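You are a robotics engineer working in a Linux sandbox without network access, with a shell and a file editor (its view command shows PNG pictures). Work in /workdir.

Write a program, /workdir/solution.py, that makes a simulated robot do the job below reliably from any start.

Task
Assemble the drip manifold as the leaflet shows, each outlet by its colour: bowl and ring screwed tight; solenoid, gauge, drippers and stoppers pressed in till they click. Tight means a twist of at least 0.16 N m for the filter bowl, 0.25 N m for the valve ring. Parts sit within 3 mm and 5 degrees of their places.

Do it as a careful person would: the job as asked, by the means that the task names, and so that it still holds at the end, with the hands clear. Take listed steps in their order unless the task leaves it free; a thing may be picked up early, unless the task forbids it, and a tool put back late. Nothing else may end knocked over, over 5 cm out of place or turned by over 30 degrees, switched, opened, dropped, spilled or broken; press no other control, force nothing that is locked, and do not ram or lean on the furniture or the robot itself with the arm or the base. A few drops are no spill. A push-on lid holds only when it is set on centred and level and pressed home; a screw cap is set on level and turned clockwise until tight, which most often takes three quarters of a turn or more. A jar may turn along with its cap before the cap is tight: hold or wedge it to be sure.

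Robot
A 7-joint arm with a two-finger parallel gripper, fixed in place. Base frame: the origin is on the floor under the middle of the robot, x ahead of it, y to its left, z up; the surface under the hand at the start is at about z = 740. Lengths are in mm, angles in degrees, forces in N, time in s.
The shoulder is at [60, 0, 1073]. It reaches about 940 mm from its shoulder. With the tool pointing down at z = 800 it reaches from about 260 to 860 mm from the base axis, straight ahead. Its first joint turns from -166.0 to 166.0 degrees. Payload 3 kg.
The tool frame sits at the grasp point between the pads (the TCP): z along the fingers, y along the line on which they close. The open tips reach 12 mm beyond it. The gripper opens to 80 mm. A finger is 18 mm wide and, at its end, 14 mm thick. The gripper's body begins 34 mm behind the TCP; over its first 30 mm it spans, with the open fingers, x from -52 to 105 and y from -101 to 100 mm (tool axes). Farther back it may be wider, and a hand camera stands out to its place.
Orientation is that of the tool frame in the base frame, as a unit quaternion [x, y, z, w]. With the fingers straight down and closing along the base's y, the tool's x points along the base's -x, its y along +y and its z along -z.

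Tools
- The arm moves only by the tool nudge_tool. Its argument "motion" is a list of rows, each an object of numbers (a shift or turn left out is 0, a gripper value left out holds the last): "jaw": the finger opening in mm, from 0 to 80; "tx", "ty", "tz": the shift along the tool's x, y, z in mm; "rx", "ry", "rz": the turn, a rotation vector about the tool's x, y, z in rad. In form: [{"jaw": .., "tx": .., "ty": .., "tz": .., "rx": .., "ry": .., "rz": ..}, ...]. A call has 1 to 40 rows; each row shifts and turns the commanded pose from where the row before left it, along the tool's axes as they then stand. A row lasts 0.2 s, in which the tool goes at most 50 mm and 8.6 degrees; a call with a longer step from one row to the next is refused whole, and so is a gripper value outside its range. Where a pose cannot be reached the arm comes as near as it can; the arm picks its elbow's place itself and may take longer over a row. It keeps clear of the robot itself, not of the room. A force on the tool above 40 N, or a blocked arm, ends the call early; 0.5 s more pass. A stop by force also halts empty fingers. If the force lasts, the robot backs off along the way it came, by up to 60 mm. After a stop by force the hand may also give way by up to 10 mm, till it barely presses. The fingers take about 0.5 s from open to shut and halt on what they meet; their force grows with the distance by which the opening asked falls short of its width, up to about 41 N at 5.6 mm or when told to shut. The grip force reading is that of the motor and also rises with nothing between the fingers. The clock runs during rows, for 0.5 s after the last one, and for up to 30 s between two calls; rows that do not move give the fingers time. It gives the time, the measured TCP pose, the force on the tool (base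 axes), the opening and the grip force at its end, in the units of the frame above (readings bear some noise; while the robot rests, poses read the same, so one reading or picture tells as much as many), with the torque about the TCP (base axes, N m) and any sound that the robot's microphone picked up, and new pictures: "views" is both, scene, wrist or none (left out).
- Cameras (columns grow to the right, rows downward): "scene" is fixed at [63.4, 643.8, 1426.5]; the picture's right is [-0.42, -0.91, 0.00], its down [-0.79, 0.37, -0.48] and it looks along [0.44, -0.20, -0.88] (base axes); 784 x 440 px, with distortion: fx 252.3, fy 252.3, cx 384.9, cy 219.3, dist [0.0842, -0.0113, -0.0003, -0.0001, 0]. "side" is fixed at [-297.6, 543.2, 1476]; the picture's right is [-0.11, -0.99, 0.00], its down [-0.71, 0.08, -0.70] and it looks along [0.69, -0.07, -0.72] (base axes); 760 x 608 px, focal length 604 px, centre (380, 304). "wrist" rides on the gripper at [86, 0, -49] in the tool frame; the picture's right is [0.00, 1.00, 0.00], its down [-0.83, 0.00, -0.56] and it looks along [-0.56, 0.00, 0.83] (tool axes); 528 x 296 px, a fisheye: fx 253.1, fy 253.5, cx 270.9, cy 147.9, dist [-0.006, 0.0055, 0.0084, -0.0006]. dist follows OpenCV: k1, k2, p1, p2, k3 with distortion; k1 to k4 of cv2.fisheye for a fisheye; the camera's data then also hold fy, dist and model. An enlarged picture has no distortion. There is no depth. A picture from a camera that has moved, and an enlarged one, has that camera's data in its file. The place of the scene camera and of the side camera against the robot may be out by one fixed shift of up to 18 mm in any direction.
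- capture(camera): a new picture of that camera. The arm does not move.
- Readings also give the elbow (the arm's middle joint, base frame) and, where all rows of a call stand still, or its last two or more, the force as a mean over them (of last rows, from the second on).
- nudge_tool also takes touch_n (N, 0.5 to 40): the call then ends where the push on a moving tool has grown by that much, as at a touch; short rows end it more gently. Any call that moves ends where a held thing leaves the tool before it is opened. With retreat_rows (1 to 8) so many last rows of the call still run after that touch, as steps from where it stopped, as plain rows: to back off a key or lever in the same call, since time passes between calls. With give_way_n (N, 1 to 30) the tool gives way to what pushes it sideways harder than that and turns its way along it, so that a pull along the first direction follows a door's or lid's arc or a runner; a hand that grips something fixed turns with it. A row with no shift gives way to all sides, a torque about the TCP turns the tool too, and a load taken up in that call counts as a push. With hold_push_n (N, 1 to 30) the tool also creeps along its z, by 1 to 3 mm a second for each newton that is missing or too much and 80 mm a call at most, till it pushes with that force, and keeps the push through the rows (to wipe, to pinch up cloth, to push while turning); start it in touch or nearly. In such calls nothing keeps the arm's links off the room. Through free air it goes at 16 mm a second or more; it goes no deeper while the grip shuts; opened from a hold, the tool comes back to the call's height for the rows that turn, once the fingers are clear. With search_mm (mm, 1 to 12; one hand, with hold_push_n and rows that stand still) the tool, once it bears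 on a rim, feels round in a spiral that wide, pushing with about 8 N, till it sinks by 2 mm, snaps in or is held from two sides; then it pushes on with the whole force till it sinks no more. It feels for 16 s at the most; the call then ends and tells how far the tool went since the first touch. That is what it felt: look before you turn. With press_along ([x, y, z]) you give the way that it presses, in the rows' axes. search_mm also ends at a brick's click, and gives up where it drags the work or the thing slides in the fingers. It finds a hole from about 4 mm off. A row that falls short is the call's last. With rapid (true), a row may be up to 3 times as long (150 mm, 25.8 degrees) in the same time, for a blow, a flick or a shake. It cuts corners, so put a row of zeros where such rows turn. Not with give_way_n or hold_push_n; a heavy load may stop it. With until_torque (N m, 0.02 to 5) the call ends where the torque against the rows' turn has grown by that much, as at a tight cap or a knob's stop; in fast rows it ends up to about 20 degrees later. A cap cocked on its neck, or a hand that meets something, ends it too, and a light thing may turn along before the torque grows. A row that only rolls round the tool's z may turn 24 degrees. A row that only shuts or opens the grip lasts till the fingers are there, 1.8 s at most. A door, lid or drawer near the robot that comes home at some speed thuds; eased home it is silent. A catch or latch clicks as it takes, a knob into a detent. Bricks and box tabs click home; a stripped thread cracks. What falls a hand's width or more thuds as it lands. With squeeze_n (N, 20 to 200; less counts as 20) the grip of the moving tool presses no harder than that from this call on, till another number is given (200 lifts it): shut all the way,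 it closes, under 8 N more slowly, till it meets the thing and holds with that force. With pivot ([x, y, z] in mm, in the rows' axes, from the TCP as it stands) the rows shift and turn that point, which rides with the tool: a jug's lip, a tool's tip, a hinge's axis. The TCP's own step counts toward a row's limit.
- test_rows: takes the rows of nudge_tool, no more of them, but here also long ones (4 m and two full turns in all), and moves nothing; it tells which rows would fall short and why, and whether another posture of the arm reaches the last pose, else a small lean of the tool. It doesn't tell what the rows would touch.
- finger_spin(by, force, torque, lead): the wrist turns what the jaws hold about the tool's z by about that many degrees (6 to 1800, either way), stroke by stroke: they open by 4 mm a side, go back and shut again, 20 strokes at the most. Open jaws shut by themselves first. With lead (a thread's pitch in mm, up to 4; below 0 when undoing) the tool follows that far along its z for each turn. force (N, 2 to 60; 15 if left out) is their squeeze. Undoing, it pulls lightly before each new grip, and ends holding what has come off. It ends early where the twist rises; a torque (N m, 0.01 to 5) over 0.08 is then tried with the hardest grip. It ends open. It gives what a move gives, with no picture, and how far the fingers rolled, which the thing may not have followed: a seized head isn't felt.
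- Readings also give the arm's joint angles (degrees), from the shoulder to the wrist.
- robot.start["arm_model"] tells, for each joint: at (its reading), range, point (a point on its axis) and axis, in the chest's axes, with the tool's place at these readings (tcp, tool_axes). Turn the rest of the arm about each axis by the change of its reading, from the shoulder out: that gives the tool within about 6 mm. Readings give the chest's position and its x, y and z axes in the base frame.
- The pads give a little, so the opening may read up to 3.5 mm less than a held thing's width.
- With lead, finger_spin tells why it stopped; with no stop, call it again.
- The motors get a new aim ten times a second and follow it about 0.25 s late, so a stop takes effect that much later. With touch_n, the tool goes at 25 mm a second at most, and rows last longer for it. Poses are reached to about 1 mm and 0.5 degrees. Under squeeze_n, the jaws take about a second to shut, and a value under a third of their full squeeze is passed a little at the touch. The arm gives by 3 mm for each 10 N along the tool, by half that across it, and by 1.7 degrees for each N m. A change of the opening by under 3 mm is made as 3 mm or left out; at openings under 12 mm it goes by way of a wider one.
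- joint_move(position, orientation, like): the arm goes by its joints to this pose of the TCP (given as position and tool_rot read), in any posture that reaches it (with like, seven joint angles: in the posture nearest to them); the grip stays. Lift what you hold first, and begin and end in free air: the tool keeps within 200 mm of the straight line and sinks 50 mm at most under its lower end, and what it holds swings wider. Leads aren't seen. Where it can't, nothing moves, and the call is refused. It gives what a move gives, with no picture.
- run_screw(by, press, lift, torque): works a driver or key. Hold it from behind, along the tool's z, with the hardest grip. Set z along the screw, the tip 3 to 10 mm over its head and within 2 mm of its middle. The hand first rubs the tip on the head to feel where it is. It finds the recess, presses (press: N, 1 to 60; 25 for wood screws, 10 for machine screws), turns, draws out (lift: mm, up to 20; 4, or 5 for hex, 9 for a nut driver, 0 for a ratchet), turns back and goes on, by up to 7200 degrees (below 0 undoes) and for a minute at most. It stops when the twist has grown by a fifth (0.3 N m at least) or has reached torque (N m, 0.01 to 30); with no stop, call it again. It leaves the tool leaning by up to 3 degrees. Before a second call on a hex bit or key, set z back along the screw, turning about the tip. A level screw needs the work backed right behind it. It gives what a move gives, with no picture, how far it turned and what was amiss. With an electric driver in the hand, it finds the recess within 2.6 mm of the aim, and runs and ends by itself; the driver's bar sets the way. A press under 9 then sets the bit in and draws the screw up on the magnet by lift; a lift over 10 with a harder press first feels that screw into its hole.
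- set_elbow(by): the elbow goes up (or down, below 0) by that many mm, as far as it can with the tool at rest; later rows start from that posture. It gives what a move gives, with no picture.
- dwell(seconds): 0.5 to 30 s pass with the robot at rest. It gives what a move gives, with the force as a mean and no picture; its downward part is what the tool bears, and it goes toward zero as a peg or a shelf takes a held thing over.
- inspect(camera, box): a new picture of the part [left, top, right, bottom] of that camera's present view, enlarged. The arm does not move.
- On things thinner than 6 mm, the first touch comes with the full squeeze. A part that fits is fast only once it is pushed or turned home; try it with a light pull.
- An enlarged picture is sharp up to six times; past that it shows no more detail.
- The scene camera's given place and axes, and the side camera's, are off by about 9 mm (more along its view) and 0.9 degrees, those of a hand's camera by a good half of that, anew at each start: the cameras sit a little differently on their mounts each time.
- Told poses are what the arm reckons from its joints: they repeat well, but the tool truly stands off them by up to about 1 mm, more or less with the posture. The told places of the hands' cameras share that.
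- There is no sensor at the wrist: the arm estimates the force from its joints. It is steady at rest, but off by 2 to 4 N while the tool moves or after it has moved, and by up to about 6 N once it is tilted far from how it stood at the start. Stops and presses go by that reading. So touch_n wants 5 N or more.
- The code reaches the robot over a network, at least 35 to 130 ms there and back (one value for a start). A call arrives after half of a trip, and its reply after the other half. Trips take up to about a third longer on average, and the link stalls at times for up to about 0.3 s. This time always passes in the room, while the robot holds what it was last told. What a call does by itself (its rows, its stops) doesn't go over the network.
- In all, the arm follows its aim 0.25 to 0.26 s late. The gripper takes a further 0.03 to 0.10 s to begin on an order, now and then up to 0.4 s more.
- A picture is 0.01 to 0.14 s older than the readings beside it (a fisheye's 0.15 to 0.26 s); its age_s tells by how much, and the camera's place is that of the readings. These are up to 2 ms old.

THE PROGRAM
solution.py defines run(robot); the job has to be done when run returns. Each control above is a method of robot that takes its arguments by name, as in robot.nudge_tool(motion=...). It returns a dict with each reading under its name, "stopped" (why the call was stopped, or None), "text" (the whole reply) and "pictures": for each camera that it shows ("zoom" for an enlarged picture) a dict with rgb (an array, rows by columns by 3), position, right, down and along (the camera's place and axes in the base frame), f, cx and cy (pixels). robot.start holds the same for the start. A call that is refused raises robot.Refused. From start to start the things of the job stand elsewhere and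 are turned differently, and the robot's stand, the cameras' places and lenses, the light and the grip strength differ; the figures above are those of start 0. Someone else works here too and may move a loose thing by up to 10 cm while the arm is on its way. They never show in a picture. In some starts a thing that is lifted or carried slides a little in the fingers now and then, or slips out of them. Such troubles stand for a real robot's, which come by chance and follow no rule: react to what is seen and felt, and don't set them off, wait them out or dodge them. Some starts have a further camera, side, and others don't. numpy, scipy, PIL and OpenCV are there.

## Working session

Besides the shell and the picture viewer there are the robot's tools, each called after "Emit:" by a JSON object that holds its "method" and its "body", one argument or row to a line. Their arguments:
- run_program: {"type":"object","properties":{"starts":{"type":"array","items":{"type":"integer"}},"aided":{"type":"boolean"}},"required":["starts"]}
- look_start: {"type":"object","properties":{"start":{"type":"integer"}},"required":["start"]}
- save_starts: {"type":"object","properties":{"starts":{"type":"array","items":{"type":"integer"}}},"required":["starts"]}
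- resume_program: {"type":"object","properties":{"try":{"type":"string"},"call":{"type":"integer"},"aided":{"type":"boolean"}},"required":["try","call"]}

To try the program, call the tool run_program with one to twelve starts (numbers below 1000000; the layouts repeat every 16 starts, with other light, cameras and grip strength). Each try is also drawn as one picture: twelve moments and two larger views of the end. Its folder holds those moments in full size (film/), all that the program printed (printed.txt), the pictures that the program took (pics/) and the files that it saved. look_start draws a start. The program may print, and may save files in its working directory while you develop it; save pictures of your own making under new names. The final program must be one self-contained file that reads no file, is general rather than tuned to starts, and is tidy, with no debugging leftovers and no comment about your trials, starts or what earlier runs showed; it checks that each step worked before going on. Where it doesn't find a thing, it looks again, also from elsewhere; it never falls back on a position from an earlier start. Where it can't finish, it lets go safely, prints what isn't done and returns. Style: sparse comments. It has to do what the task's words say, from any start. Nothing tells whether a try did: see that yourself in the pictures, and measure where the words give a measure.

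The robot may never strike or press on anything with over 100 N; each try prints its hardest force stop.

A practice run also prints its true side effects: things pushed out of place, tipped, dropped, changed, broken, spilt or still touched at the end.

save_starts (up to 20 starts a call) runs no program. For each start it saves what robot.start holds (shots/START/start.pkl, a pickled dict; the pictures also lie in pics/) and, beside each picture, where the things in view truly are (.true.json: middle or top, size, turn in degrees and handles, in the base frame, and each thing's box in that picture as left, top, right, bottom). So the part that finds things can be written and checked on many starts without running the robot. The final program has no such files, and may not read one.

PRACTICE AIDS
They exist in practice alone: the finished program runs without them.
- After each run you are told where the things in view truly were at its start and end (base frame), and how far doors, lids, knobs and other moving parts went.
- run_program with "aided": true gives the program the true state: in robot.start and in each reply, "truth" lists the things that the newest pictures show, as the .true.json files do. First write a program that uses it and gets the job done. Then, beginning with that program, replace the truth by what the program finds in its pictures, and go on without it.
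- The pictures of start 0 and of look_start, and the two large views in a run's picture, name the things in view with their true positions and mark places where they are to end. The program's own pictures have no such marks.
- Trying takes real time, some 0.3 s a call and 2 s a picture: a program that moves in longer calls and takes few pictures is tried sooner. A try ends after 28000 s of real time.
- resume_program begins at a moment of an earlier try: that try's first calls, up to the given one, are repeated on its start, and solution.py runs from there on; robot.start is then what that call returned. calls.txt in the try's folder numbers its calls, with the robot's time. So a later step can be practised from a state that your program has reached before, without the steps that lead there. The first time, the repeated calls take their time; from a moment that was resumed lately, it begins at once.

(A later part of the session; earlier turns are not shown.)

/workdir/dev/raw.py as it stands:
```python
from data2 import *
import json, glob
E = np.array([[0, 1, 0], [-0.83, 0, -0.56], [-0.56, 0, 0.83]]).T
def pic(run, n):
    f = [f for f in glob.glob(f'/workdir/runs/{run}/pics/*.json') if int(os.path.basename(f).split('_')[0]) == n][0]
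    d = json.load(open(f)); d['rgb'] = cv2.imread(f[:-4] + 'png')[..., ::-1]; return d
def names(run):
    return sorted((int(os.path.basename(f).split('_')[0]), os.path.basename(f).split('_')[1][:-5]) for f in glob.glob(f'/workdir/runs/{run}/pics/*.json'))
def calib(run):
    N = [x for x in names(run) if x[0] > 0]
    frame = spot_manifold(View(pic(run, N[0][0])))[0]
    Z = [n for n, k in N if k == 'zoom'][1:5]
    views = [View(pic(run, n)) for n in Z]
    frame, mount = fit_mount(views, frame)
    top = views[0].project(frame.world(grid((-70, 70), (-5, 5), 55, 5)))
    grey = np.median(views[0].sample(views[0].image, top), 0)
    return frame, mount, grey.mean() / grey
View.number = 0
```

View /workdir/m0.png

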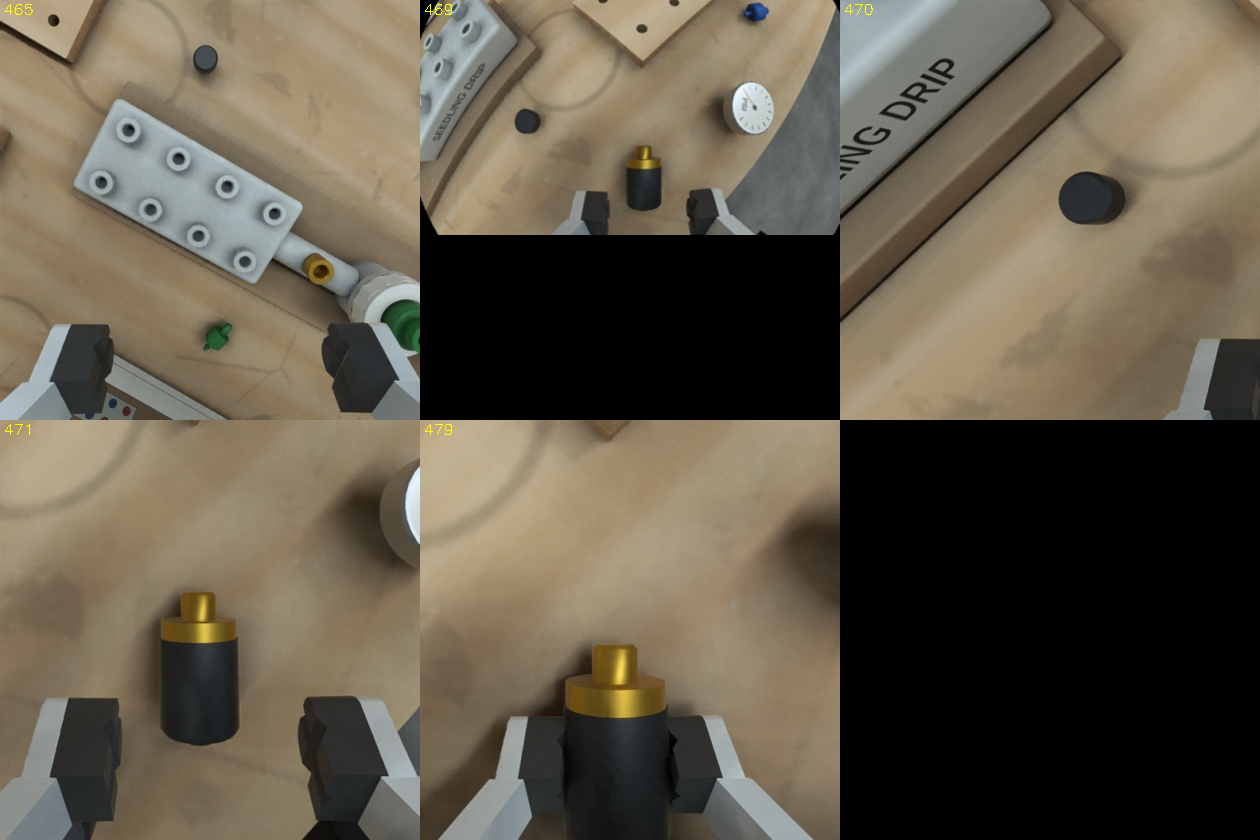

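```bash
cd /workdir/dev; cat p6_plan.py p5_arm.py
```

```text
# ---------------------------------------------------------------- the bench and where the hand fits

def stub(radius, height, foot, axis=UP):
    return Part(Kind("", [(radius, 0), (radius, height)], ()), np.array(foot, float), np.array(axis, float)).skin


MANIFOLD_SKIN = np.vstack([
    grid((-310, 90), (-55, 55), 15, 8), grid((-80, 80), (-36, 36), 55, 5), stub(15, 245, (-325, 0, 35), (1, 0, 0)),
    stub(22, 40, FILTER.at(22)), stub(17, 8, FILTER.at(62)), stub(30.5, 30, VALVE.at(27)), stub(25, 11, VALVE.at(57)),
    stub(10, 15, GAUGE_PORT.at(47)), *[stub(8.5, 10, outlet.at(56)) for outlet in OUTLETS]])


MANIFOLD_HULLS = [grid((-82, 82), (-38, 38), z, 200) for z in (15, 67)], [
    grid((-327, -80), (-17, 17), z, 300) for z in (15, 64)], [
    circle(12) * 33 + VALVE.at(z) for z in (15, 70)], [circle(12) * 25 + FILTER.at(z) for z in (15, 72)]


class Bench:
    """What is known of the things on the bench."""

    def __init__(self):
        self.frame = self.leaflet = self.missed = None
        self.racks = np.zeros((0, 3))
        self.loose = []
        self.fitted = []
        self.trodden = []
        self.blemishes = []

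    def placed(self, part):
        """From the manifold's frame to the base frame."""
        return part.moved(self.frame.world(np.zeros(3)), self.frame.axes)

    def obstacles(self, without=None):
        parts = [part for part in self.loose if part is not without] + [self.placed(part) for part in self.fitted]
        stand = np.vstack([sheet(grid((-215, 215), (-5, 302), 0, 14)), grid((-215, 215), (0, 195), 6, 20),
                           grid((-800, 800), (0, 400), 0, 30)[:, [0, 2, 1]] + [0, 230, 0]])
        return np.vstack([self.frame.world(MANIFOLD_SKIN), self.leaflet.world(stand), self.racks]
                         + [part.skin for part in parts])

    def is_open(self, port):
        return all(length((part.foot - port.top)[:2]) > 1 for part in self.fitted)

    def note_racks(self, view):
        tops = spot_racks(view)
        if len(self.racks) and len(tops):
            tops = tops[cKDTree(self.racks).query(tops)[0] > 7]
        self.racks = np.vstack([self.racks, tops])

    def floor_plan(self):
        """Places that lie between things that were seen on the bench, and so are on it too."""
        known = np.vstack([self.frame.world(MANIFOLD_SKIN[::20]), self.racks, *self.trodden])[:, :2]
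        places = self.frame.world(grid((-900, 700), (-400, 400), 0, 30))
        sides = ConvexHull(known).equations
        return places[(places[:, :2] @ sides[:, :2].T + sides[:, 2] < -20).all(1)]

    def mask(self, view):
        """Hides the manifold and the leaflet in the view, but not the known parts in front of the leaflet."""
        paper = np.zeros_like(view.hidden)
        for u, v in itertools.product(range(-220, 200, 110), range(-6, 300, 104)):
            tile = grid((u, u + 110), (v, v + 104), 0, 60)
            for corners in (self.leaflet.world(sheet(tile)), self.leaflet.world(tile * [1, 0.66, 0])):
                if ((corners - view.eye) @ view.axes[:, 2]).min() > 0:
                    fill(paper, view.project(corners), 1)
        for part in self.loose:
            if part.score > 0.65:
                fill(paper, view.project(part.rings(part.kind.profile + [2, 0], 12)), 0)
        view.hidden |= paper
        for hull in MANIFOLD_HULLS:
            fill(view.hidden, view.project(self.frame.world(np.vstack(hull))), 1)
        for part in self.fitted:
            view.cover(self.placed(part), 2)
        return view

    def in_range(self, point):
        return length(self.frame.local(point) - [-120, 0, 0]) < 700

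    def floor(self, point):
        """The height of what lies under a point: the bench, the manifold's board or a rack."""
        x, y, _ = self.frame.local(point)
        if -310 < x < 90 and abs(y) < 55:
            return self.frame.z + 15
        return self.frame.z + 18 * (np.sum(np.linalg.norm((self.racks - point)[:, :2], axis=1) < 9) > 2)

    def doubts(self, view):
        """Places at which the view differs from what is known, or shows it much better."""
        matter = ((view.colours["matter"] > 0.45) & (view.hidden == 0)).astype(np.uint8)
        if self.missed:  # at the bench's edge it would merge with the floor
            top = (view.colours["wood"] > 0.5).astype(np.uint8) | view.hidden
            matter &= cv2.morphologyEx(top, cv2.MORPH_CLOSE, cv2.getStructuringElement(cv2.MORPH_ELLIPSE, (61, 61)))
        places = []
        for part in self.loose:
            sight = view.sight(part.middle)
            if sight > 0.2 and view.shows(view.project(part.middle)):
                patch = Patch(view, part.kind, part.middle)
                if patch.visible(part) > 0.85 and (patch.agreement(part) < 0.35 or sight > 2 * part.sight):
                    places.append(part.middle)
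            fill(matter, view.project(part.rings(part.kind.profile + [3, 0], 12)), 0)
        matter = cv2.morphologyEx(matter, cv2.MORPH_CLOSE, np.ones((3, 3), np.uint8))
        count, labels = cv2.connectedComponents(cv2.morphologyEx(matter, cv2.MORPH_OPEN, np.ones((3, 3), np.uint8)))
        for label in range(1, count):
            blob = (labels == label).astype(np.uint8)
            place = view.on_level(np.argwhere(blob).mean(0)[::-1] + 0.5, TABLE + 12)[0]
            around = (cv2.dilate(blob, np.ones((13, 13))) > cv2.dilate(blob, np.ones((7, 7)))) & (view.hidden == 0)
            if (view.sight(place) > 0.2 and self.in_range(place) and 130 < blob.sum() / view.scale(place) ** 2 < 5000
                    and view.colours["wood"][around].sum() > 0.4 * around.sum()
                    and all(length((place - other)[:2]) > 10 for other in self.blemishes)):
                places.append(place)
        return places

    def learn(self, view, place):
        """Notes the parts that an enlarged view shows round that place, and returns the nearest."""
        found = []
        for kind in KINDS:
            for pixel in spots(view, kind):
                if length(pixel - view.project(place)) < 36 * view.scale(place):
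                    found += recognise(view, pixel, kind, self.floor(view.on_level(pixel, TABLE + 15)[0]))
        found = [part for part in sorted(found, key=lambda part: -part.score)[:8] if part.score > 0.35]
        found += [part for part in self.loose if length(part.middle - place) < 5]
        found = sorted((measured(view, part) for part in found), key=lambda part: -part.score)
        say('    learn', self.frame.local(place)[:2].round(), [(p.kind.name, round(p.tilt), round(float(p.score), 2)) for p in found[:3]], view.number)  # DBG
        parts, explained = [], np.zeros(view.hidden.shape, bool)
        for part in found:
            body = paint(view, part, explained.shape)[0] > 0
            apart = (body & explained).sum() < 0.25 * min(body.sum(), explained.sum() + 1)
            if apart and part.score > (0.62 if parts else 0.38 if part.kind is self.missed else 0.5):
                parts.append(part)
                explained |= body
        taken = [(place, 12)] + [(part.middle, part.kind.radius + 4) for part in parts]
        self.loose = [part for part in self.loose if all(length((part.middle - at)[:2]) > reach for at, reach in taken)]
        self.loose += parts
        self.trodden += [part.middle for part in parts if part.score > 0.65]
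        if not parts and view.shows(view.project(place + 30 * circle(12))).all():
            self.blemishes.append(place)
        return min(parts, key=lambda part: length(part.middle - place), default=None)

    def has(self, kind, place, reach):
        return any(part.kind is kind and length(part.middle - place) < reach for part in self.loose)


def hand(opening, held=None):
    load = [] if held is None else [held.rings(held.kind.profile, 10).reshape(-1, 3)]
    return Solid(HAND_BODY + fingers(opening) + load)


def near(points, position, reach=340):
    return points[np.linalg.norm(points - position, axis=1) < reach]


class Planner:
    def __init__(self, arm, bench):
        self.arm, self.bench, self.kinematics = arm, bench, arm.kinematics
        self.goal, self.shunned = arm.pose, []

    def bad_name(self, pose):
        """How often things have gone wrong with the hand at much the same pose."""
        return sum(length((pose.position - other.position)[:2]) < 25 and np.trace(pose.rot.T @ other.rot) > 2.85
                   for other in self.shunned)

    def workable(self, poses, solid, points, margin, rise=0.0):
        """Those of the poses that the arm reaches with the hand clear, also `rise` higher; easiest first."""
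        clear = []
        for pose in poses:
            if solid.lowest(pose.position, pose.rot) > self.bench.frame.z + min(margin, 0.7):
                around = near(points, pose.position)
                gap = solid.gap(pose.position, pose.rot, around)
                if gap > margin and all(solid.gap(pose.position + h * UP, pose.rot, around) > margin
                                        for h in np.arange(15, min(rise, 50), 15)):
                    cost = pose.cost + 3 * np.exp((margin - gap) / 4) + 3 * self.bad_name(pose)
                    clear.append(Pose(pose.position, pose.rot, cost))
        if not clear:
            return []
        positions, rots = np.array([p.position for p in clear]), np.array([p.rot for p in clear])
        joints, strain = self.kinematics.postures(positions, rots)
        higher, reached = self.kinematics.solve(positions + rise * UP, rots, joints, 12)
        for pose, q, cost in zip(clear, higher, np.where(reached, strain, np.inf)):
            pose.joints, pose.cost = q, pose.cost + cost + 0.1 * np.abs(q - self.arm.joints).max()
        return sorted((pose for pose in clear if np.isfinite(pose.cost)), key=lambda pose: pose.cost)

    def outlooks(self, point, distances, pitches=(30, 15, 0, -15), yaws=range(0, 360, 30)):
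        """Poses from which the hand camera looks at `point`, steeply and from near if it can."""
        gaze = self.arm.eye_axes[:, 2]
        poses = [Pose(point - rot @ (self.arm.eye + distance * gaze), rot, 0.6 * i + 0.5 * k)
                 for i, pitch in enumerate(pitches) for rot in (attitude(yaw, pitch) for yaw in yaws)
                 for k, distance in enumerate(distances)]
        return self.workable(poses, hand(80, self.arm.held), self.bench.obstacles(), 25)

    def lifted(self, pose, height):
        position = pose.position + height * UP
        joints, reached = self.kinematics.solve(position[None], pose.rot[None], pose.joints[None], 16)
        return Pose(position, pose.rot, joints=joints[0]) if reached[0] else None

    def legs(self, start, end, solid, points, margin=25):
        """The stops of a move by the joints, or None where that would come too near to something."""
        share = np.linspace(0, 1, int(np.abs(end.joints - start.joints).max() / 0.06) + 6)[:, None]
        joints = start.joints + share * (end.joints - start.joints)
        positions, rots = self.kinematics.forward(joints)[:2]
        gaps = [min(solid.gap(p, r, near(points, p)), solid.lowest(p, r) - TABLE) for p, r in zip(positions, rots)]
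        if min(gaps) < min(margin, gaps[0] - 3, gaps[-1] - 3):
            return None
        astray = np.linalg.norm(positions - start.position - share * (end.position - start.position), axis=1).max()
        if astray < 120 and positions[:, 2].min() > min(start.position[2], end.position[2]) - 30:
            return [end]
        return [Pose(positions[i], rots[i], joints=joints[i]) for i in (len(share) // 3, 2 * len(share) // 3)] + [end]

    def swing(self, stop, splits=3):
        """Moves by the joints; a move that is refused is made in halves, and at last in a straight line."""
        try:
            self.arm.swing(stop)
        except Refusal:
            say('    refused', splits, np.degrees(self.arm.joints).round(), np.degrees(stop.joints).round())  # DBG
            if not splits:
                return self.arm.glide(stop)
            joints = (self.arm.joints + stop.joints) / 2
            positions, rots = self.kinematics.forward(joints[None])[:2]
            self.swing(Pose(positions[0], rots[0], joints=joints), splits - 1)
            self.swing(stop, splits - 1)

    def travel(self, goal):
        """Takes the hand to `goal`, no higher over the things on the way than it has to."""
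        self.goal = goal
        solid = hand(self.arm.opening, self.arm.held)
        points = self.bench.obstacles()[::2]
        heights = (0, 35, 70, 120, 180, 260)
        starts = {h: self.lifted(self.arm.pose, h) for h in heights}
        ends = {h: self.lifted(goal, h) for h in heights}
        for up, down in sorted(itertools.product(heights, heights), key=lambda h: sum(h) + 0.5 * max(h)):
            stops = starts[up] and ends[down] and self.legs(starts[up], ends[down], solid, points)
            if stops:
                if up:
                    self.arm.glide(starts[up])
                for stop in stops:
                    self.swing(stop)
                if down:
                    self.arm.glide(goal, rest=1)
                else:
                    self.arm.nudge([row()])
                return
        raise Trouble("no clear way was found")

    def low_way(self, goal):
        """Short steps, first away from the bench's edge and then to `goal`, just over the things on the way."""
        start, frame = self.arm.pose, self.bench.frame
        solid, points = hand(self.arm.opening, self.arm.held), self.bench.obstacles()[::2]
        aside, sweep = frame.local(start.position)[1], goal.joints - start.joints
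        inner = start.position + (np.clip(aside, -INLAND, INLAND) - aside) * frame.axes[:, 1]
        first = 4 * int(length(inner - start.position) / 45 + 0.8)
        second = 4 * int(max(length((goal.position - inner)[:2]) / 45, np.abs(sweep).max() / 0.45)) + 5
        positions = np.vstack([np.linspace(start.position, inner, first, endpoint=False),
                               np.linspace(inner if first else start.position, goal.position, second)])
        joints = start.joints + np.r_[np.zeros(first), np.linspace(0, 1, second)][:, None] * sweep
        rots = self.kinematics.forward(joints)[1]
        heights = [max(solid.ceiling(p, r, near(points, p), 13), p[2] + TABLE + CARRY - solid.lowest(p, r))
                   for p, r in zip(positions, rots)]
        positions[:, 2] = maximum_filter1d(heights, 7)
        positions[[0, -1], 2] = np.maximum(positions[[0, -1], 2], [start.position[2], goal.position[2]])
        joints, reached = self.kinematics.solve(positions[::4], rots[::4], joints[::4], 16)
        stops = [Pose(p, r, joints=q) for p, r, q in zip(positions[::4], rots[::4], joints)]
        clear = reached.all() and all(self.legs(a, b, solid, points, 7) for a, b in zip(stops, stops[1:]))
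        return stops if clear else None

    def carry(self, goal):
        """Takes the held part to `goal` low and slowly, so that it won't roll off the bench if it falls."""
        arm, stops = self.arm, self.low_way(goal)
        self.goal = goal
        say('  carry', stops and [int(s.carry(arm.held).lowest - TABLE) for s in stops], 't', arm.reply['time'])  # DBG
        if stops is None:
            arm.glide(arm.pose.raised(max(0, TABLE + HOVER - arm.pose.carry(arm.held).lowest)), 20)
            return self.travel(goal)
        arm.glide(stops[0], 15)
        for stop in stops[1:]:
            self.swing(stop)
        arm.glide(goal, 15, rest=1)


# ---------------------------------------------------------------- moving the arm

@dataclass
class Pose:
    position: np.ndarray
    rot: np.ndarray
    cost: float = 0.0
    joints: np.ndarray = None

    def raised(self, height):
        return Pose(self.position + height * UP, self.rot, self.cost, self.joints)

    def carry(self, part):
        """From the tool frame to the base frame."""
        return part.moved(self.position, self.rot)

    def relative(self, part):
        return part.moved(-self.position, self.rot.T, self.position)


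def row(shift=(0, 0, 0), spin=(0, 0, 0)):
    return dict(zip(("tx", "ty", "tz", "rx", "ry", "rz"), map(float, (*shift, *spin))))


class Arm:
    def __init__(self, robot):
        self.robot = robot
        self.kinematics = Kinematics(robot.start)
        self.mount, self.gain = np.zeros(6), np.ones(3)
        self.held = None
        self.clicks = 0
        self.read(robot.start)
        self.lens = dict(robot.start["pictures"]["wrist"])
        camera = View(self.lens)
        self.eye, self.eye_axes = (camera.eye - self.position) @ self.rot, self.rot.T @ camera.axes

    def read(self, reply):
        self.reply = reply
        self.position = np.array(reply["position"], float)
        self.rot = Rotation.from_quat(reply["tool_rot"]).as_matrix()
        self.joints = np.radians(reply["joint angles"])
        self.force = np.array(reply.get("mean force", reply["contact_force"]), float)
        self.opening = reply["gripper_width"]
        self.clicks += bool(reply.get("heard")) and any(word in str(reply["heard"]) for word in ("snap", "click"))
        return reply["stopped"]

    @property
    def pose(self):
        return Pose(self.position, self.rot, joints=self.joints)

    def call(self, control, **arguments):
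        try:
            return self.read(getattr(self.robot, control)(**arguments))
        except self.robot.Refused as refusal:
            raise Refusal(f"the robot refused a move: {refusal}") from None

    def nudge(self, rows, **options):
        """Runs the rows and tells why they were stopped, if they were."""
        for first in range(0, len(rows), 40):
            stopped = self.call("nudge_tool", motion=rows[first:first + 40], **options)
            if stopped:
                return stopped
        return None

    def line(self, pose, step=40.0, rest=0, **options):
        shift, spin = pose.position - self.position, turn_vector(self.rot.T @ pose.rot)
        count = int(max(length(shift) / step, np.degrees(length(spin)) / 7.5)) + 1
        rows = [row(shift @ self.rot @ turn(spin * i / count) / count, spin / count) for i in range(count)]
        return self.nudge(rows + [row()] * rest, **options)

    def glide(self, pose, step=40.0, rest=0, **options):
        stopped = self.line(pose, step, rest, **options)
        if stopped or length(self.position - pose.position) > 8:
            raise Trouble(f"the hand didn't get there: {stopped}")

    def descend(self, pose):
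        """Comes straight down in shrinking steps, each of which corrects the one before."""
        for height, step in ((18, 35), (6, 12), (0, 6)):
            if self.position[2] > pose.position[2] + height + 1:
                self.glide(pose.raised(height), step, touch_n=16)
        for _ in range(2):
            if length(self.position - pose.position) > 0.6:
                self.glide(pose)

    def swing(self, pose):
        stopped = self.call("joint_move", position=pose.position.tolist(), like=np.degrees(pose.joints).tolist(),
                            orientation=Rotation.from_matrix(pose.rot).as_quat().tolist())
        if stopped or length(self.position - pose.position) > 8:
            raise Trouble(f"the arm didn't get there: {stopped}")

    def weigh(self, shift=np.zeros(3)):
        """Makes a small step and gives the force at rest after it."""
        stopped = self.nudge([row(shift @ self.rot), row(), row()])
        if stopped:
            raise Trouble(f"a small step was stopped: {stopped}")
        return self.force

    def jaws(self, opening, **options):
        self.nudge([{"jaw": float(np.clip(opening, 0, 80))}], **options)

    def camera(self, pose):
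        """The hand camera as it would stand at that pose, with no fresh picture."""
        right, down, along = (pose.rot @ self.eye_axes).T
        place = {"position": pose.position + pose.rot @ self.eye, "right": right, "down": down, "along": along}
        return View(self.lens | place, self.mount)

    def picture(self, point=None, size=None):
        """A view from the hand: all of it, or `size` mm round `point`."""
        if point is None:
            picture = self.robot.capture(camera="wrist")["pictures"]["wrist"]
        else:
            camera = self.camera(self.pose)
            limit = np.array([camera.width, camera.height])
            half = np.clip(size / 2 * camera.scale(point), 44, camera.height / 2 - 2)
            middle = np.clip(camera.project(point), half + 1, limit - half - 1)
            box = np.round([*(middle - half), *(middle + half)]).astype(int).tolist()
            picture = self.robot.inspect(camera="wrist", box=box)["pictures"]["zoom"]
        view = View(picture, self.mount, self.gain)
        view.hide(fingers(self.opening), self.pose)
        return view
```

```bash
cd /workdir/dev; cat p3_arm.py; cat mkres.py; cat mk.sh; cat dbg.py | head -60; cat s256.py | head -50
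```

```text
# ---------------------------------------------------------------- the robot's body

def prism(outline, y0, y1):
    return np.array([(x, y, z) for x, z in outline for y in (y0, y1)], float)


HAND_BODY = [
    prism([(-19, -34), (19, -34), (32, -92), (32, -104), (-32, -104), (-32, -92)], -103, 103),
    prism([(94, -48), (109, -69), (88, -83), (74, -61)], -13, 13),
    prism([(80, -62), (86, -72), (30, -98), (27, -86)], -6, 6),
    prism([(-29, -44), (-52, -44), (-52, -88), (-29, -88)], -23, 23),
    np.vstack([circle(8) * 50 + [0, 0, -100], circle(8) * 54 + [0, 0, -295]]),
    prism([(-38, -105), (38, -105), (38, -145), (-38, -145)], -92, 92),
]


def fingers(opening):
    half = opening / 2
    pad = prism([(-9, -6), (9, -6), (9, 12), (-9, 12)], half, half + 14.3)
    bend = [(9.5, -5.5), (14.3, -5.5), (25.5, -22), (25.5, -34), (10, -34), (10, -22)]
    crank = np.array([(x, half + y, z) for y, z in bend for x in (-10.5, 10.5)])
    return [piece * [1, side, 1] for piece in (pad, crank) for side in (1, -1)]


class Solid:
    """Convex pieces in the tool frame."""

    def __init__(self, pieces):
        self.corners = np.vstack(pieces)
        faces = [np.unique(ConvexHull(p).equations.round(5), axis=0) for p in pieces]
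        self.faces = np.vstack(faces).astype(np.float32)
        self.first = np.cumsum([0] + [len(f) for f in faces[:-1]])

    def outside(self, position, rot, points):
        return self.faces[:, :3] @ ((points - position) @ rot).astype(np.float32).T + self.faces[:, 3:]

    def gap(self, position, rot, points):
        return float(np.maximum.reduceat(self.outside(position, rot, points), self.first).min(initial=np.inf))

    def ceiling(self, position, rot, points, margin):
        """The least height at and above which it stays `margin` clear of the points."""
        slope = (self.faces[:, :3] @ rot[2])[:, None]
        under = slope < -1e-3
        rise = (self.outside(position, rot, points) - margin) / np.where(under, slope, np.maximum(slope, 1e-3))
        meets = np.maximum.reduceat(np.where(under, -np.inf, rise), self.first)
        clears = np.minimum.reduceat(np.where(under, rise, np.inf), self.first)
        return position[2] + clears[clears > meets].max(initial=-np.inf)

    def lowest(self, position, rot):
        return position[2] + float((self.corners @ rot[2]).min())


class Kinematics:
    def __init__(self, start):
        model = start["arm_model"]
        chest, axes = np.array(start["chest position"]), np.array(start["chest axes"])
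        self.zero = np.radians(model["at"])
        self.low, self.high = np.radians(model["range"]).T
        self.points = np.array(model["point"]) @ axes + chest
        self.axes = unit(np.array(model["axis"]) @ axes)
        self.tcp = np.array(start["position"], float)
        self.tool = Rotation.from_quat(start["tool_rot"]).as_matrix()
        self.shoulder = self.points[1]
        self.skews = np.cross(np.eye(3), self.axes[:, None])

    def forward(self, q):
        rot, shift = np.tile(np.eye(3), (len(q), 1, 1)), np.zeros((len(q), 3))
        points, axes = [], []
        for i, skew in enumerate(self.skews):
            points.append(rot @ self.points[i] + shift)
            axes.append(rot @ self.axes[i])
            a = (q[:, i] - self.zero[i])[:, None, None]
            rot = rot @ (np.eye(3) + np.sin(a) * skew + (1 - np.cos(a)) * (skew @ skew))
            shift = points[-1] - rot @ self.points[i]
        return rot @ self.tcp + shift, rot @ self.tool, np.stack(points, 1), np.stack(axes, 1)

    def solve(self, positions, rots, seeds, rounds=40):
        """Joint angles for a batch of poses, and which of the poses they reach."""
        q = np.array(seeds, float)
        spare = np.radians(3)
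        for step in range(rounds + 1):
            at, rot, points, axes = self.forward(q)
            error = np.hstack([(positions - at) / 300, turn_vector(rots @ rot.transpose(0, 2, 1))])
            if step == rounds:
                return q, np.linalg.norm(error, axis=1) < 0.003
            jac = np.concatenate([np.cross(axes, at[:, None] - points) / 300, axes], 2)
            inverse = jac @ np.linalg.inv(jac.transpose(0, 2, 1) @ jac + 4e-4 * np.eye(6))
            ease = 0.25 * (np.exp((self.low - q) / 0.25) - np.exp((q - self.high) / 0.25))
            ease[:, 2] -= 0.1 * q[:, 2]
            ease *= step < rounds - 8
            error -= np.einsum("nji,nj->ni", jac, ease)
            move = np.einsum("nji,ni->nj", inverse, error) + ease
            move *= 0.4 / np.maximum(np.abs(move).max(1, keepdims=True), 0.4)
            q = np.clip(q + move, self.low + spare, self.high - spare)

    def strain(self, q):
        """How awkward postures are: near joint limits, stretched out, or with the elbow swung."""
        room = np.degrees(np.minimum(q - self.low, self.high - q))
        d = np.degrees(q)
        return (np.exp(-(room - 3) / 9).sum(1) * 4 + np.exp(-(d[:, 3] - 27) / 10) * 3
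                + (d[:, 2] / 60) ** 2 + (d[:, 4] / 120) ** 2)

    def postures(self, positions, rots):
        """The easiest posture for each pose and its strain, which is infinite out of reach."""
        starts = [(0, 0, 60, 0), (0, 0, 60, -150), (0, 0, 60, 90), (0, 70, 40, -60), (0, -70, 40, 0),
                  (25, -70, 40, -170), (-25, 70, 40, -170)]
        out = positions - self.shoulder
        seeds = np.array([[[np.degrees(np.arctan2(o[1], o[0])) - q3, 25, q3, 100, q5, q6, q7]
                           for o in out] for q3, q5, q6, q7 in starts]).reshape(-1, 7)
        count = len(starts)
        q, reached = self.solve(np.tile(positions, (count, 1)), np.tile(rots, (count, 1, 1)), np.radians(seeds))
        strain = np.where(reached & (q[:, 3] > np.radians(27)), self.strain(q), np.inf).reshape(count, -1)
        best, each = strain.argmin(0), np.arange(len(positions))
        return q.reshape(count, -1, 7)[best, each], strain[best, each]
from s224 import *
h=scene('033_start256',[(1124,(512,431,750))]); b=h.bench; a=h.arm
src=open('final.py').read()
src=src[:src.index('def run(robot):')]
start=pickle.load(open('/workdir/shots/256/start.pkl','rb'))
st={k:v for k,v in start.items() if k!='pictures'}; st['pictures']={'wrist':start['pictures']['wrist']}
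pickle.dump(dict(start=st,frame=(b.frame.x,b.frame.y,b.frame.yaw,b.frame.z),leaflet=(b.leaflet.x,b.leaflet.y,b.leaflet.yaw,b.leaflet.z),racks=b.racks,mount=a.mount,gain=a.gain),open('/workdir/res256.pkl','wb'))
src+='''
def run(robot):
    import pickle
    d = pickle.load(open("/workdir/res256.pkl", "rb"))
    now = robot.start
    class R:
        start = d["start"]
        Refused = robot.Refused
        def __getattr__(self, name): return getattr(robot, name)
    f = Fitter(R()); b = f.bench
    f.arm.read(now); f.arm.mount, f.arm.gain = d["mount"], d["gain"]
    b.frame, b.leaflet, b.racks = Frame(*d["frame"]), Frame(*d["leaflet"]), d["racks"]
    steps = FIRST_STEPS + [Step(FITTINGS[c], o, 55, "press") for c, o in zip("green red blue black red blue black green".split(), OUTLETS)]
    b.fitted = [s.home for s in steps[:-1]]
    b.trodden = [np.array(p, float) for p in [(369,741,750),(16,615,750),(747,291,750),(679,91,750),(319,293,750),(543,552,750)]]
    f.scout.search(np.array([512., 431, 750]))
    print([(p.kind.name, p.middle.round(1), round(bearing(p.axis))) for p in b.loose])
    old = Scout.vantage
    def vantage(self, part, hover):
        v = old(self, part, hover)
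        print("hover", hover.position.round(), "sees", round(self.in_view(part, hover), 2), "own" if v is hover else ("other", v.position.round()))
        return v
    Scout.vantage = vantage
    ag = Handler.any_grasp
    def any_grasp(self, part):
        import builtins
        global PITCHES
        keep, PITCHES = PITCHES, ((0, 10) if part.middle[1] > 420 and abs(part.middle[0] - 512) < 10 else PITCHES)
        try: return ag(self, part)
        finally: PITCHES = keep
    Handler.any_grasp = any_grasp
    rec = Fitter.recover
    def recover(self):
        import sys; print("trouble", sys.exc_info()[1]); rec(self)
    Fitter.recover = recover
    f.do(steps[-1]); print("done", f.arm.clicks)
    f.retire()
'''
open('/workdir/solution.py','w').write(src)
cd /workdir/dev
P="p1_core.py p2a_model.py p2b_parts.py p3_arm.py p4a_manifold.py p4b_parts.py p4c_bench.py p4d_track.py p5_arm.py p6_plan.py p6b_grasp.py p7_look.py p8_job.py"
cat $P > lib.py; printf '\ndef say(*a): pass\n' >> lib.py
cat $P | grep -v '# DBG$' > final.py
cat $P dbg.py > debug.py


# ---- DEBUG
import re as _re, time as _time, pickle as _pickle, traceback as _tb
np.set_printoptions(precision=1, suppress=True, linewidth=200)
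_log = open('log.txt', 'w')
def say(*a): print(*a, file=_log, flush=True)
def _brief(r):
    keep = [l for l in r['text'].split('\n') if not _re.match(r'(tool_rot|elbow|chest|joints allow|joint angles|stopped|truth)', l)]
    return '; '.join(keep).replace('contact_', '').replace('gripper_', '').replace('position', 'p').replace('mean force', 'mf').replace('grip_force', 'g').replace('time: ', 't')
_call = Arm.call
def _logged(self, control, **a):
    s = _call(self, control, **a)
    if (s and 'torque' not in s and 'search_mm' not in a) or (self.reply.get('heard') and 'snap' not in str(self.reply['heard'])):
        say('    CALL', control[0], len(a.get('motion', [])), _brief(self.reply)[:200], '|', (s or '')[:200])
    return s
Arm.call = _logged
_pics = open('pics.pkl', 'wb'); _n = [0]; _fit = [None]; _truth = [None]
class _Spy:
    def __init__(self, robot): self._robot = robot
    def __getattr__(self, name):
        thing = getattr(self._robot, name)
        if name not in ('capture', 'inspect'): return thing
        def spied(**a):
            r = thing(**a); t = r.get('truth'); _truth[0] = t['things'] if isinstance(t, dict) else t
            return r
        return spied
_picture = Arm.picture
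def _kept(self, point=None, size=None):
    v = _picture(self, point, size); f = _fit[0]; b = f.bench
    pic = dict(v.picture); pic['rgb'] = cv2.imencode('.jpg', np.ascontiguousarray(pic['rgb']), [cv2.IMWRITE_JPEG_QUALITY, 98, cv2.IMWRITE_JPEG_SAMPLING_FACTOR, cv2.IMWRITE_JPEG_SAMPLING_FACTOR_444])[1]
    P = lambda p: p and (p.kind.name, p.foot, p.axis, p.score, p.sight)
    F = lambda f: f and (f.x, f.y, f.yaw, f.z)
    _pickle.dump(dict(picture=pic, position=self.position, rot=self.rot, joints=self.joints, opening=self.opening, mount=self.mount, gain=self.gain, time=self.reply['time'], point=point, truth=_truth[0],
                      held=P(self.held), frame=F(b.frame), leaflet=F(b.leaflet), loose=[P(p) for p in b.loose], fitted=[P(p) for p in b.fitted], racks=b.racks.astype(np.float16), trodden=np.array(b.trodden, np.float16),
                      why='<'.join(s.name for s in _tb.extract_stack()[-2:-7:-1])), _pics); _pics.flush()
    v.number = _n[0]; _n[0] += 1
    return v
Arm.picture = _kept
_init = Fitter.__init__
def _noted(self, robot):
    _fit[0] = self; spy = _Spy(robot)
    if RESUME: spy.start = _pickle.load(open(f'/workdir/shots/{RESUME[0].split("start")[1]}/start.pkl', 'rb'))
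    _init(self, spy)
    if RESUME: self.arm.read(robot.start)
Fitter.__init__ = _noted
RESUME = None
_prepare = Fitter.prepare
def _resumed(self):
    if not RESUME: return _prepare(self)
    with open(f'/workdir/runs/{RESUME[0]}/pics.pkl', 'rb') as f:
        for _ in range(RESUME[1] + 1): p = _pickle.load(f)
    K = {k.name: k for k in KINDS}; PP = lambda t: Part(K[t[0]], *t[1:]); a, b = self.arm, self.bench
    a.mount, a.gain, b.frame, b.leaflet, b.racks = p['mount'], p['gain'], Frame(*p['frame']), Frame(*p['leaflet']), p['racks'].astype(float)
    b.loose, b.fitted = [PP(t) for t in p['loose']], [PP(t) for t in p['fitted']]
    b.trodden = list(p['trodden'].astype(float)) if 'trodden' in p else [q.middle for q in b.loose]
    colours = 'green red blue black red blue black green'.split()
    return (FIRST_STEPS + [Step(FITTINGS[c], o, 55, 'press') for c, o in zip(colours, OUTLETS)])[len(b.fitted):][:RESUME[2]]
Fitter.prepare = _resumed
DROP = 0
from s224 import *
h=scene('033_start256',[(1124,(512,431,750))]); b=h.bench
cols='green red blue black red blue black'.split()
print([ (p.kind.name,p.middle.round(),round(p.tilt),round(p.score,2)) for p in b.loose])
print([o.top for o in OUTLETS])
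b.fitted=[s.home for s in FIRST_STEPS]+[Step(FITTINGS[c],o,55,'press').home for c,o in zip(cols,OUTLETS)]
sc=Scout(h.arm,b,h); p=b.loose[0]
import time
for k in range(5):
    g=h.any_grasp(p); hov=g.pose.raised(HOVER); t=time.time(); v=sc.vantage(p,hov)
    print('grasp yaw %.0f pitch %.0f cost %.1f'%(bearing(g.pose.rot[:,0]),np.degrees(np.arcsin(g.pose.rot[2,0])),g.pose.cost),'hover sees %.2f'%sc.in_view(p,hov),'vantage',v.position.round(),'yaw %.0f pitch %.0f'%(bearing(v.rot[:,0]),np.degrees(np.arcsin(v.rot[2,0]))),'%.2f'%sc.in_view(p,v),'%.2f s'%(time.time()-t))
    h.shunned+= [hov,v]
for pitch in (0,10,20):
    print(pitch, sc.in_view(p,Pose(np.array([514,434,817.]),attitude(-139,pitch))))
```

```bash
cd /workdir/dev; cat p6b_grasp.py; cat mock.py | head -150
```

```text
PITCHES = (0, 10, -10, 20, -20, 28, -28, 33, 37, 42, 47, 53)


@dataclass
class Grasp:
    pose: Pose
    height: float
    width: float
    squeeze: float
    slack: float = 0.0
    makeshift: bool = False
    room: float = 13.0
    margin: float = 2.0

    @property
    def opening(self):
        return min(80, self.width + self.slack + self.room)

    def settled(self, part):
        """The part, given in the tool frame, as the closing pads centre it and bring it into line."""
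        if abs(part.axis[1]) > 0.7:
            return part.moved(-part.middle * [0, 1, 0])
        axis = unit(part.axis * [1, 0, 1])
        return Part(part.kind, part.at(self.height) * [1, 0, 1] - self.height * axis, axis)


def upright_pitch(held):
    """The tool's pitch at which the held part stands upright."""
    return float(np.degrees(np.arctan2(held.axis[0], -held.axis[2])))


def working_pitches(part):
    """The pitches at which the part may be taken to be fitted, the best first; none if it has to be righted."""
    way = next((step.way for step in FIRST_STEPS if step.kind is part.kind), "press")
    if part.tilt > {"screw": 4, "drop": 15, "press": 180}[way]:
        return []
    return [0] if way == "screw" else [pitch for pitch in (0, -12, 15, 30, 45, 40) if part.tilt - pitch < 52]


class Handler(Planner):
    """Chooses how to take parts, and how to put them in or down."""

    def grasps(self, part, rots, hold, obstacles, shift=np.zeros(3)):
        solid, point = hand(Grasp(None, *hold).opening), part.at(hold[0]) + shift
        poses = []
        for rot, cost in rots:
            position = point - 3.2 * rot[:, 2]
            position[2] += max(0, part.lowest + FLOOR_GAP - solid.lowest(position, rot))
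            poses.append(Pose(position, rot, cost))
        poses = [pose for pose in poses if pose.position[2] - point[2] < 11]
        return [Grasp(pose, *hold) for pose in self.workable(poses, solid, obstacles, 2, HOVER)]

    def working_grasps(self, part, pitch, obstacles):
        yaws = range(0, 360, 15) if part.tilt < 15 else [bearing(-part.axis)]
        return self.grasps(part, [(attitude(yaw, pitch), 0) for yaw in yaws], HOLDS[part.kind], obstacles)

    def direct_grasp(self, part, step):
        """A grasp in which the part can go straight to its place, if there is one."""
        obstacles = self.bench.obstacles(part)
        for pitch in working_pitches(part):
            for grasp in self.working_grasps(part, pitch, obstacles)[:1]:
                if grasp.pose.cost < 12 and self.placings(step, grasp.pose.relative(part), obstacles):
                    return grasp
        return None

    def any_grasp(self, part):
        """A grasp in which the part can be laid out afresh; a lying one swivels into line with the pads."""
        obstacles, along, found = self.bench.obstacles(part), bearing(part.axis), []
        hold = HOLDS[part.kind] if part.tilt < 15 else FALLEN_HOLDS.get(part.kind, HOLDS[part.kind])
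        righting = not working_pitches(part)

        def consider(cost, hold, yaws, rolls=(0,), shift=np.zeros(3)):
            if all(grasp.pose.cost > cost for grasp in found):
                rots = []
                for yaw, pitch, roll in itertools.product(yaws, PITCHES, rolls):
                    rot = attitude(yaw, pitch, roll)
                    askew = righting * max(0, angle_between(rot @ [0.1, 0, -1], part.axis) - 45)
                    rots.append((rot, cost + abs(pitch) / 15 + abs(roll) / 3 + askew / 4))
                found.extend(self.grasps(part, rots, hold, obstacles, shift))

        def both_ways(yaw, skew):
            return {yaw + side * skew + back for side in (1, -1) for back in (0, 180)}

        if abs(part.axis[2]) > 0.96:
            consider(0, hold, range(0, 360, 15))
        else:
            for skew in range(0, 55, 9):
                slack = 0.6 * part.kind.height * max(0, np.sin(np.radians(skew - 9)))
                consider(skew / 6, (*hold, slack), both_ways(along, skew), (0, 9, -9))
        if abs(part.tilt - 90) < 5 and part.kind.height < 60:
            endwise = part.kind.height / 2, part.kind.height, hold[2]
            for skew, side in ((0, 0), (7, 0), (0, 5.5), (0, -5.5), (13, 0), (19, 0)):
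                consider(4 + 10 * righting + skew / 4 + abs(side) / 2, endwise, both_ways(along + 90, skew),
                         shift=side * heading(along + 90))
        return min(found, key=lambda grasp: grasp.pose.cost, default=None)

    def wide_grasp(self, part):
        """A pinch from above with room to spare, for a part whose pose can't be told."""
        obstacles, kind = self.bench.obstacles(part), part.kind
        width = 2 * kind.radius
        hold = (kind.height / 2 if kind is not SCREEN or part.tilt > 15 else HOLDS[kind][0]), 8, 30, width + 6, True
        slender = kind.height > 1.5 * width and part.tilt > 15
        rots = [(attitude(bearing(part.axis) + skew + back, pitch), abs(pitch) / 10 + slender * abs(skew) / 10)
                for skew in range(-75, 91, 15) for back in (0, 180) for pitch in (0, 20, -20, 37)]
        shut = hand(width - 4)
        return next((grasp for grasp in self.grasps(part, rots, hold, obstacles)
                     if shut.gap(grasp.pose.position, grasp.pose.rot, obstacles) > 2), None)

    def tip_poses(self, part, grasp):
        """Poses at which the ends of the pads, and nothing else of the hand, close on the grasp's place."""
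        wide, shut, point = hand(grasp.opening), hand(grasp.width + 1), part.at(grasp.height)
        yaws = bearing(point - self.kinematics.shoulder) + np.arange(0, 360, 10)
        rots = [attitude(yaw, pitch) for yaw in yaws for pitch in (-40, -28, 0, 28, 37, 45, 53)]
        if grasp.width == part.kind.height:
            rots = [rot for rot in rots if abs(part.axis @ rot[:, 1]) > 0.95]
        else:
            rots = [rot for rot in rots if abs(part.axis @ rot[:, 1]) < 0.5]
        for rot, (aside, depth) in itertools.product(rots, ((0, 5), (0, 8), (5, 8), (-5, 8), (2, 10))):
            pose = Pose(point - rot @ [aside, 0, depth], rot)
            pose.position[2] += max(0, part.lowest + FLOOR_GAP - wide.lowest(pose.position, rot))
            x, _, z = (point - pose.position) @ rot
            if (abs(x) < 6.5 and z < 10.1 and wide.gap(pose.position, rot, part.skin) > 1
                    and shut.gap(pose.position, rot, pose.carry(grasp.settled(pose.relative(part))).skin) > -1):
                yield replace(pose, cost=abs(x) / 4 + (z / 7) ** 4)

    def tip_grasp(self, part):
        """A pinch on any stretch of a part that is hemmed in or all but out of reach; it may graze a neighbour."""
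        kind, obstacles, found = part.kind, self.bench.obstacles(part), []
        holds = [(height, 2 * r0) for (r0, h0), (r1, h1) in zip(kind.profile, kind.profile[1:])
                 if r0 == r1 >= 4 and h1 - h0 > 6 for height in (h0 + 3, h1 - 3)]
        if abs(part.tilt - 90) < 5 and kind.height < 60:
            holds.append((kind.height / 2, kind.height))
        for room, (height, width) in itertools.product((9, 4), holds):
            grasp = Grasp(None, height, width, HOLDS[kind][2], 2, True, room, -2)
            poses = self.workable(self.tip_poses(part, grasp), hand(grasp.opening), obstacles, grasp.margin, HOVER)
            found += [replace(grasp, pose=pose) for pose in poses[:1]]
        return min(found, key=lambda grasp: grasp.pose.cost, default=None)

    def placings(self, step, held, obstacles):
        """Tool poses at which the held part is home; a part that drops in may be let go a little higher."""
        solid, frame = hand(HOLDS[step.kind][1] + 5), self.bench.frame
        rots = [attitude(yaw, upright_pitch(held)) for yaw in frame.yaw + np.arange(0, 360, 10)]
        for height in (0, 4, 8) if step.way == "drop" else (0,):
            foot = frame.world(step.port.at(step.seat + height))
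            poses = self.workable([Pose(foot - rot @ held.foot, rot) for rot in rots], solid, obstacles, 0.7, 110)
            if poses and step.way == "screw":
                centred = (self.kinematics.low[6] + self.kinematics.high[6]) / 2
                return sorted(poses, key=lambda pose: pose.cost + abs(pose.joints[6] - centred))
            if poses:
                return poses
        return []

    def righted(self):
        """The tool's attitude at which the held part is as upright as it can be put down."""
        held, solid = self.arm.held, hand(self.arm.opening + 13)
        upright = upright_pitch(held)
        rots = [attitude(0, pitch) for pitch in sorted([np.clip(upright, -55, 60), *range(-54, 61, 3)],
                                                       key=lambda pitch: abs(wrap(pitch - upright)))]
        return next((rot for rot in rots if solid.lowest(-held.turned(rot).lowest * UP, rot) > 0.5), self.arm.rot)

    def way_back(self, grasp):
        """The pose at which the held part is back where it was taken."""
        self.shunned.append(grasp.pose)
        for pose in self.workable([grasp.pose], hand(self.arm.opening), self.bench.obstacles(), 0, HOVER):
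            return pose
        raise Trouble("there is no room to put a part down")

    def parking(self, grasp):
        """A pose at which to put the held part down so that it can be taken again for its step."""
        arm, obstacles, held = self.arm, self.bench.obstacles(), self.arm.held
        righting = grasp.makeshift or (not working_pitches(grasp.pose.carry(held)) and abs(held.axis[1]) < 0.5)
        rot = self.righted() if righting and not grasp.makeshift else grasp.pose.rot
        tipped = held.turned(rot)
        out = (self.bench.floor_plan() - self.kinematics.shoulder) * [1, 1, 0]
        spots = out + self.kinematics.shoulder * [1, 1, 0]
        room = cKDTree(obstacles[:, :2]).query(spots[:, :2])[0] - np.hypot(held.kind.radius, held.kind.height / 2)
        costs = (np.linalg.norm((spots - arm.position)[:, :2], axis=1) / 200
                 + ((np.linalg.norm(out, axis=1) - 500) / 150) ** 2 + 2 * np.exp((20 + 50 * righting - room) / 25)
                 + np.maximum(0, np.abs(self.bench.frame.local(spots)[:, 1]) - INLAND) / 60)
        solid = hand(arm.opening + 13)
        for index in [i for i in np.argsort(costs) if room[i] > 15][:120]:
            options = []
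            for swing in range(0, 360, 45) if righting or abs(tipped.axis[2]) > 0.96 else (0, 30, -30, 60, -60):
                spin = turn(np.radians(bearing(out[index]) + swing - bearing(-tipped.axis)) * UP)
                laid = tipped.turned(spin)
                position = spots[index] - laid.middle * [1, 1, 0] + (self.bench.frame.z + 0.6 - laid.lowest) * UP
                laid = laid.moved(position)
                cost = (righting and laid.tilt > 45) * (1 - np.cos(np.radians(swing)))
                for pitch in [] if righting else working_pitches(laid)[:1]:
                    cost = min([np.inf] + [again.pose.cost for again in self.working_grasps(laid, pitch, obstacles)])
                if cost < 4:
                    options.append(Pose(position, spin @ rot, cost))
            options = self.workable(options, solid, obstacles, 6, HOVER)
            if options:
                return options[0]
        return self.way_back(grasp)
from data import *
class Mock:
    class Refused(Exception): pass
    def __init__(s,n):
        s.start=pickle.load(open(f'/workdir/shots/{n}/start.pkl','rb')); s.k=Kinematics(s.start); s.q=np.radians(s.start['joint angles']); s.p=s.k.tcp; s.R=s.k.tool; s.w=80; s.t=0
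    def rep(s): return {'position':s.p,'tool_rot':Rotation.from_matrix(s.R).as_quat(),'joint angles':np.degrees(s.q),'contact_force':[0,0,0],'gripper_width':s.w,'stopped':None,'text':''}
    def nudge_tool(s,motion,**o):
        for r in motion:
            s.w=r.get('jaw',s.w); p=s.p+s.R@[r.get(k,0) for k in('tx','ty','tz')]; R=s.R@turn([r.get(k,0) for k in('rx','ry','rz')])
            q,ok=s.k.solve(p[None],R[None],s.q[None],9); s.q=q[0]; s.p,s.R=p,R; s.t+=.2
            if not ok[0]: print('   row short')
        s.t+=.5; return s.rep()
    def joint_move(s,position,orientation,like):
        s.p=np.array(position); s.R=Rotation.from_quat(orientation).as_matrix(); s.q=np.radians(like); s.t+=3; return s.rep()
def fixtures(L):
    out={}
    for f in glob.glob(f'/workdir/shots/{L%16}/pics/*true.json')+glob.glob(f'/workdir/shots/{96+L%16 if L%16>3 else 112+L%16}/pics/*true.json'):
        for t in json.load(open(f))['things']:
            if t['name'] not in NAMES: out.setdefault(t['name'],t)
    return out
```

```bash
cd /workdir/dev; export OMP_NUM_THREADS=1 OPENBLAS_NUM_THREADS=1; cat s224.py; ls ../shots | tr '\n' ' '; cat ../runs/038_start289/pics/479_zoom.json; echo; cat ../runs/038_start289/pics/469_wrist.json; ls ../runs/038_start289/film
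```

```text
from raw import *
from mock import Mock
def scene(run, zooms):
    s=int(run.split('start')[1])
    frame,mount,gain=calib(run)
    r=Mock(s); a=Arm(r); b=Bench(); b.frame=frame; a.mount=mount; a.gain=gain
    N=[n for n,k in names(run) if n>0 and k=='wrist']
    b.leaflet,sc=spot_leaflet(View(pic(run,N[1]),mount),frame.nudged([-130,210,0]))
    for n in N[2:10]:
        b.note_racks(b.mask(View(pic(run,n),mount,gain)))
    for n,place in zooms:
        b.learn(b.mask(View(pic(run,n),mount,gain)),np.array(place,float))
    return Handler(a,b)
if __name__=='__main__':
  for run,z in (('031_start224',[(256,(263,872,749))]),('031_start226',[(843,(860,340,750))])):
    h=scene(run,z); b=h.bench; k=h.kinematics
    print(run,'shoulder',k.shoulder,b.leaflet)
    for p in b.loose:
        print(p.kind.name,p.middle.round(),round(p.tilt),round(bearing(p.axis)),'r',length((p.middle-k.shoulder)[:2]),'leaflet',b.leaflet.local(p.middle).round())
    p=[p for p in b.loose if 'blue' not in p.kind.name][0]
    out=bearing(p.middle-k.shoulder); obs=b.obstacles(p); hold=HOLDS[p.kind]; solid=hand(hold[1]+13)
    print('out',out)
    for pitch in (-53,-40,-28,-20,-10,0,10,20,28,37,47,53):
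        line=''
        for d in range(-180,180,15):
            rot=attitude(out+d,pitch); pos=p.at(hold[0])-3.2*rot[:,2]; lift=max(0,p.lowest+FLOOR_GAP-solid.lowest(pos,rot)); pos[2]+=lift
            st=k.postures(pos[None],rot[None]); ok2=k.solve(pos[None]+HOVER*UP,rot[None],st[0],12)[1][0]
            g=solid.gap(pos,rot,obs)
            line+=' %s%s%s'%('R' if np.isfinite(st[1][0]) and ok2 else 'r' if np.isfinite(st[1][0]) else '.', 'c' if g>2 else '.', 'z' if pos[2]-p.at(hold[0])[2]<11 else '.')
        print('%4d'%pitch,line)
0 1 10 100 101 102 103 104 105 106 107 108 109 11 110 111 112 113 114 115 116 117 118 119 12 13 14 15 153 2 224 226 242 256 3 4 5 6 7 8 9 {"position": [371.6, -107.1, 850.1], "right": [-0.7126, -0.7016, -0.0011], "down": [-0.6975, 0.7087, -0.1057], "along": [0.075, -0.0746, -0.9944], "f": 421.0, "cx": 214.0, "cy": 209.1, "age_s": 0.172}
{"position": [371.2, -107.1, 910.2], "right": [-0.7121, -0.7021, -0.0], "down": [-0.6983, 0.7083, -0.1039], "along": [0.073, -0.074, -0.9946], "f": 253.1, "cx": 270.9, "cy": 147.9, "fy": 253.5, "dist": [-0.006, 0.0055, 0.0084, -0.0006], "model": "fisheye", "age_s": 0.161}00_0s.png
01_24s.png
02_51s.png
03_75s.png
04_99s.png
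05_126s.png
06_167s.png
07_221s.png
08_273s.png
09_337s.png
10_441s.png
11_539s.png
```

Emit:
{"method": "save_starts", "body": {
  "starts": [289]
}}

```text
shots/289: start.pkl, pics/000_scene.true.json, pics/000_wrist.true.json, pics/000_side.true.json
```

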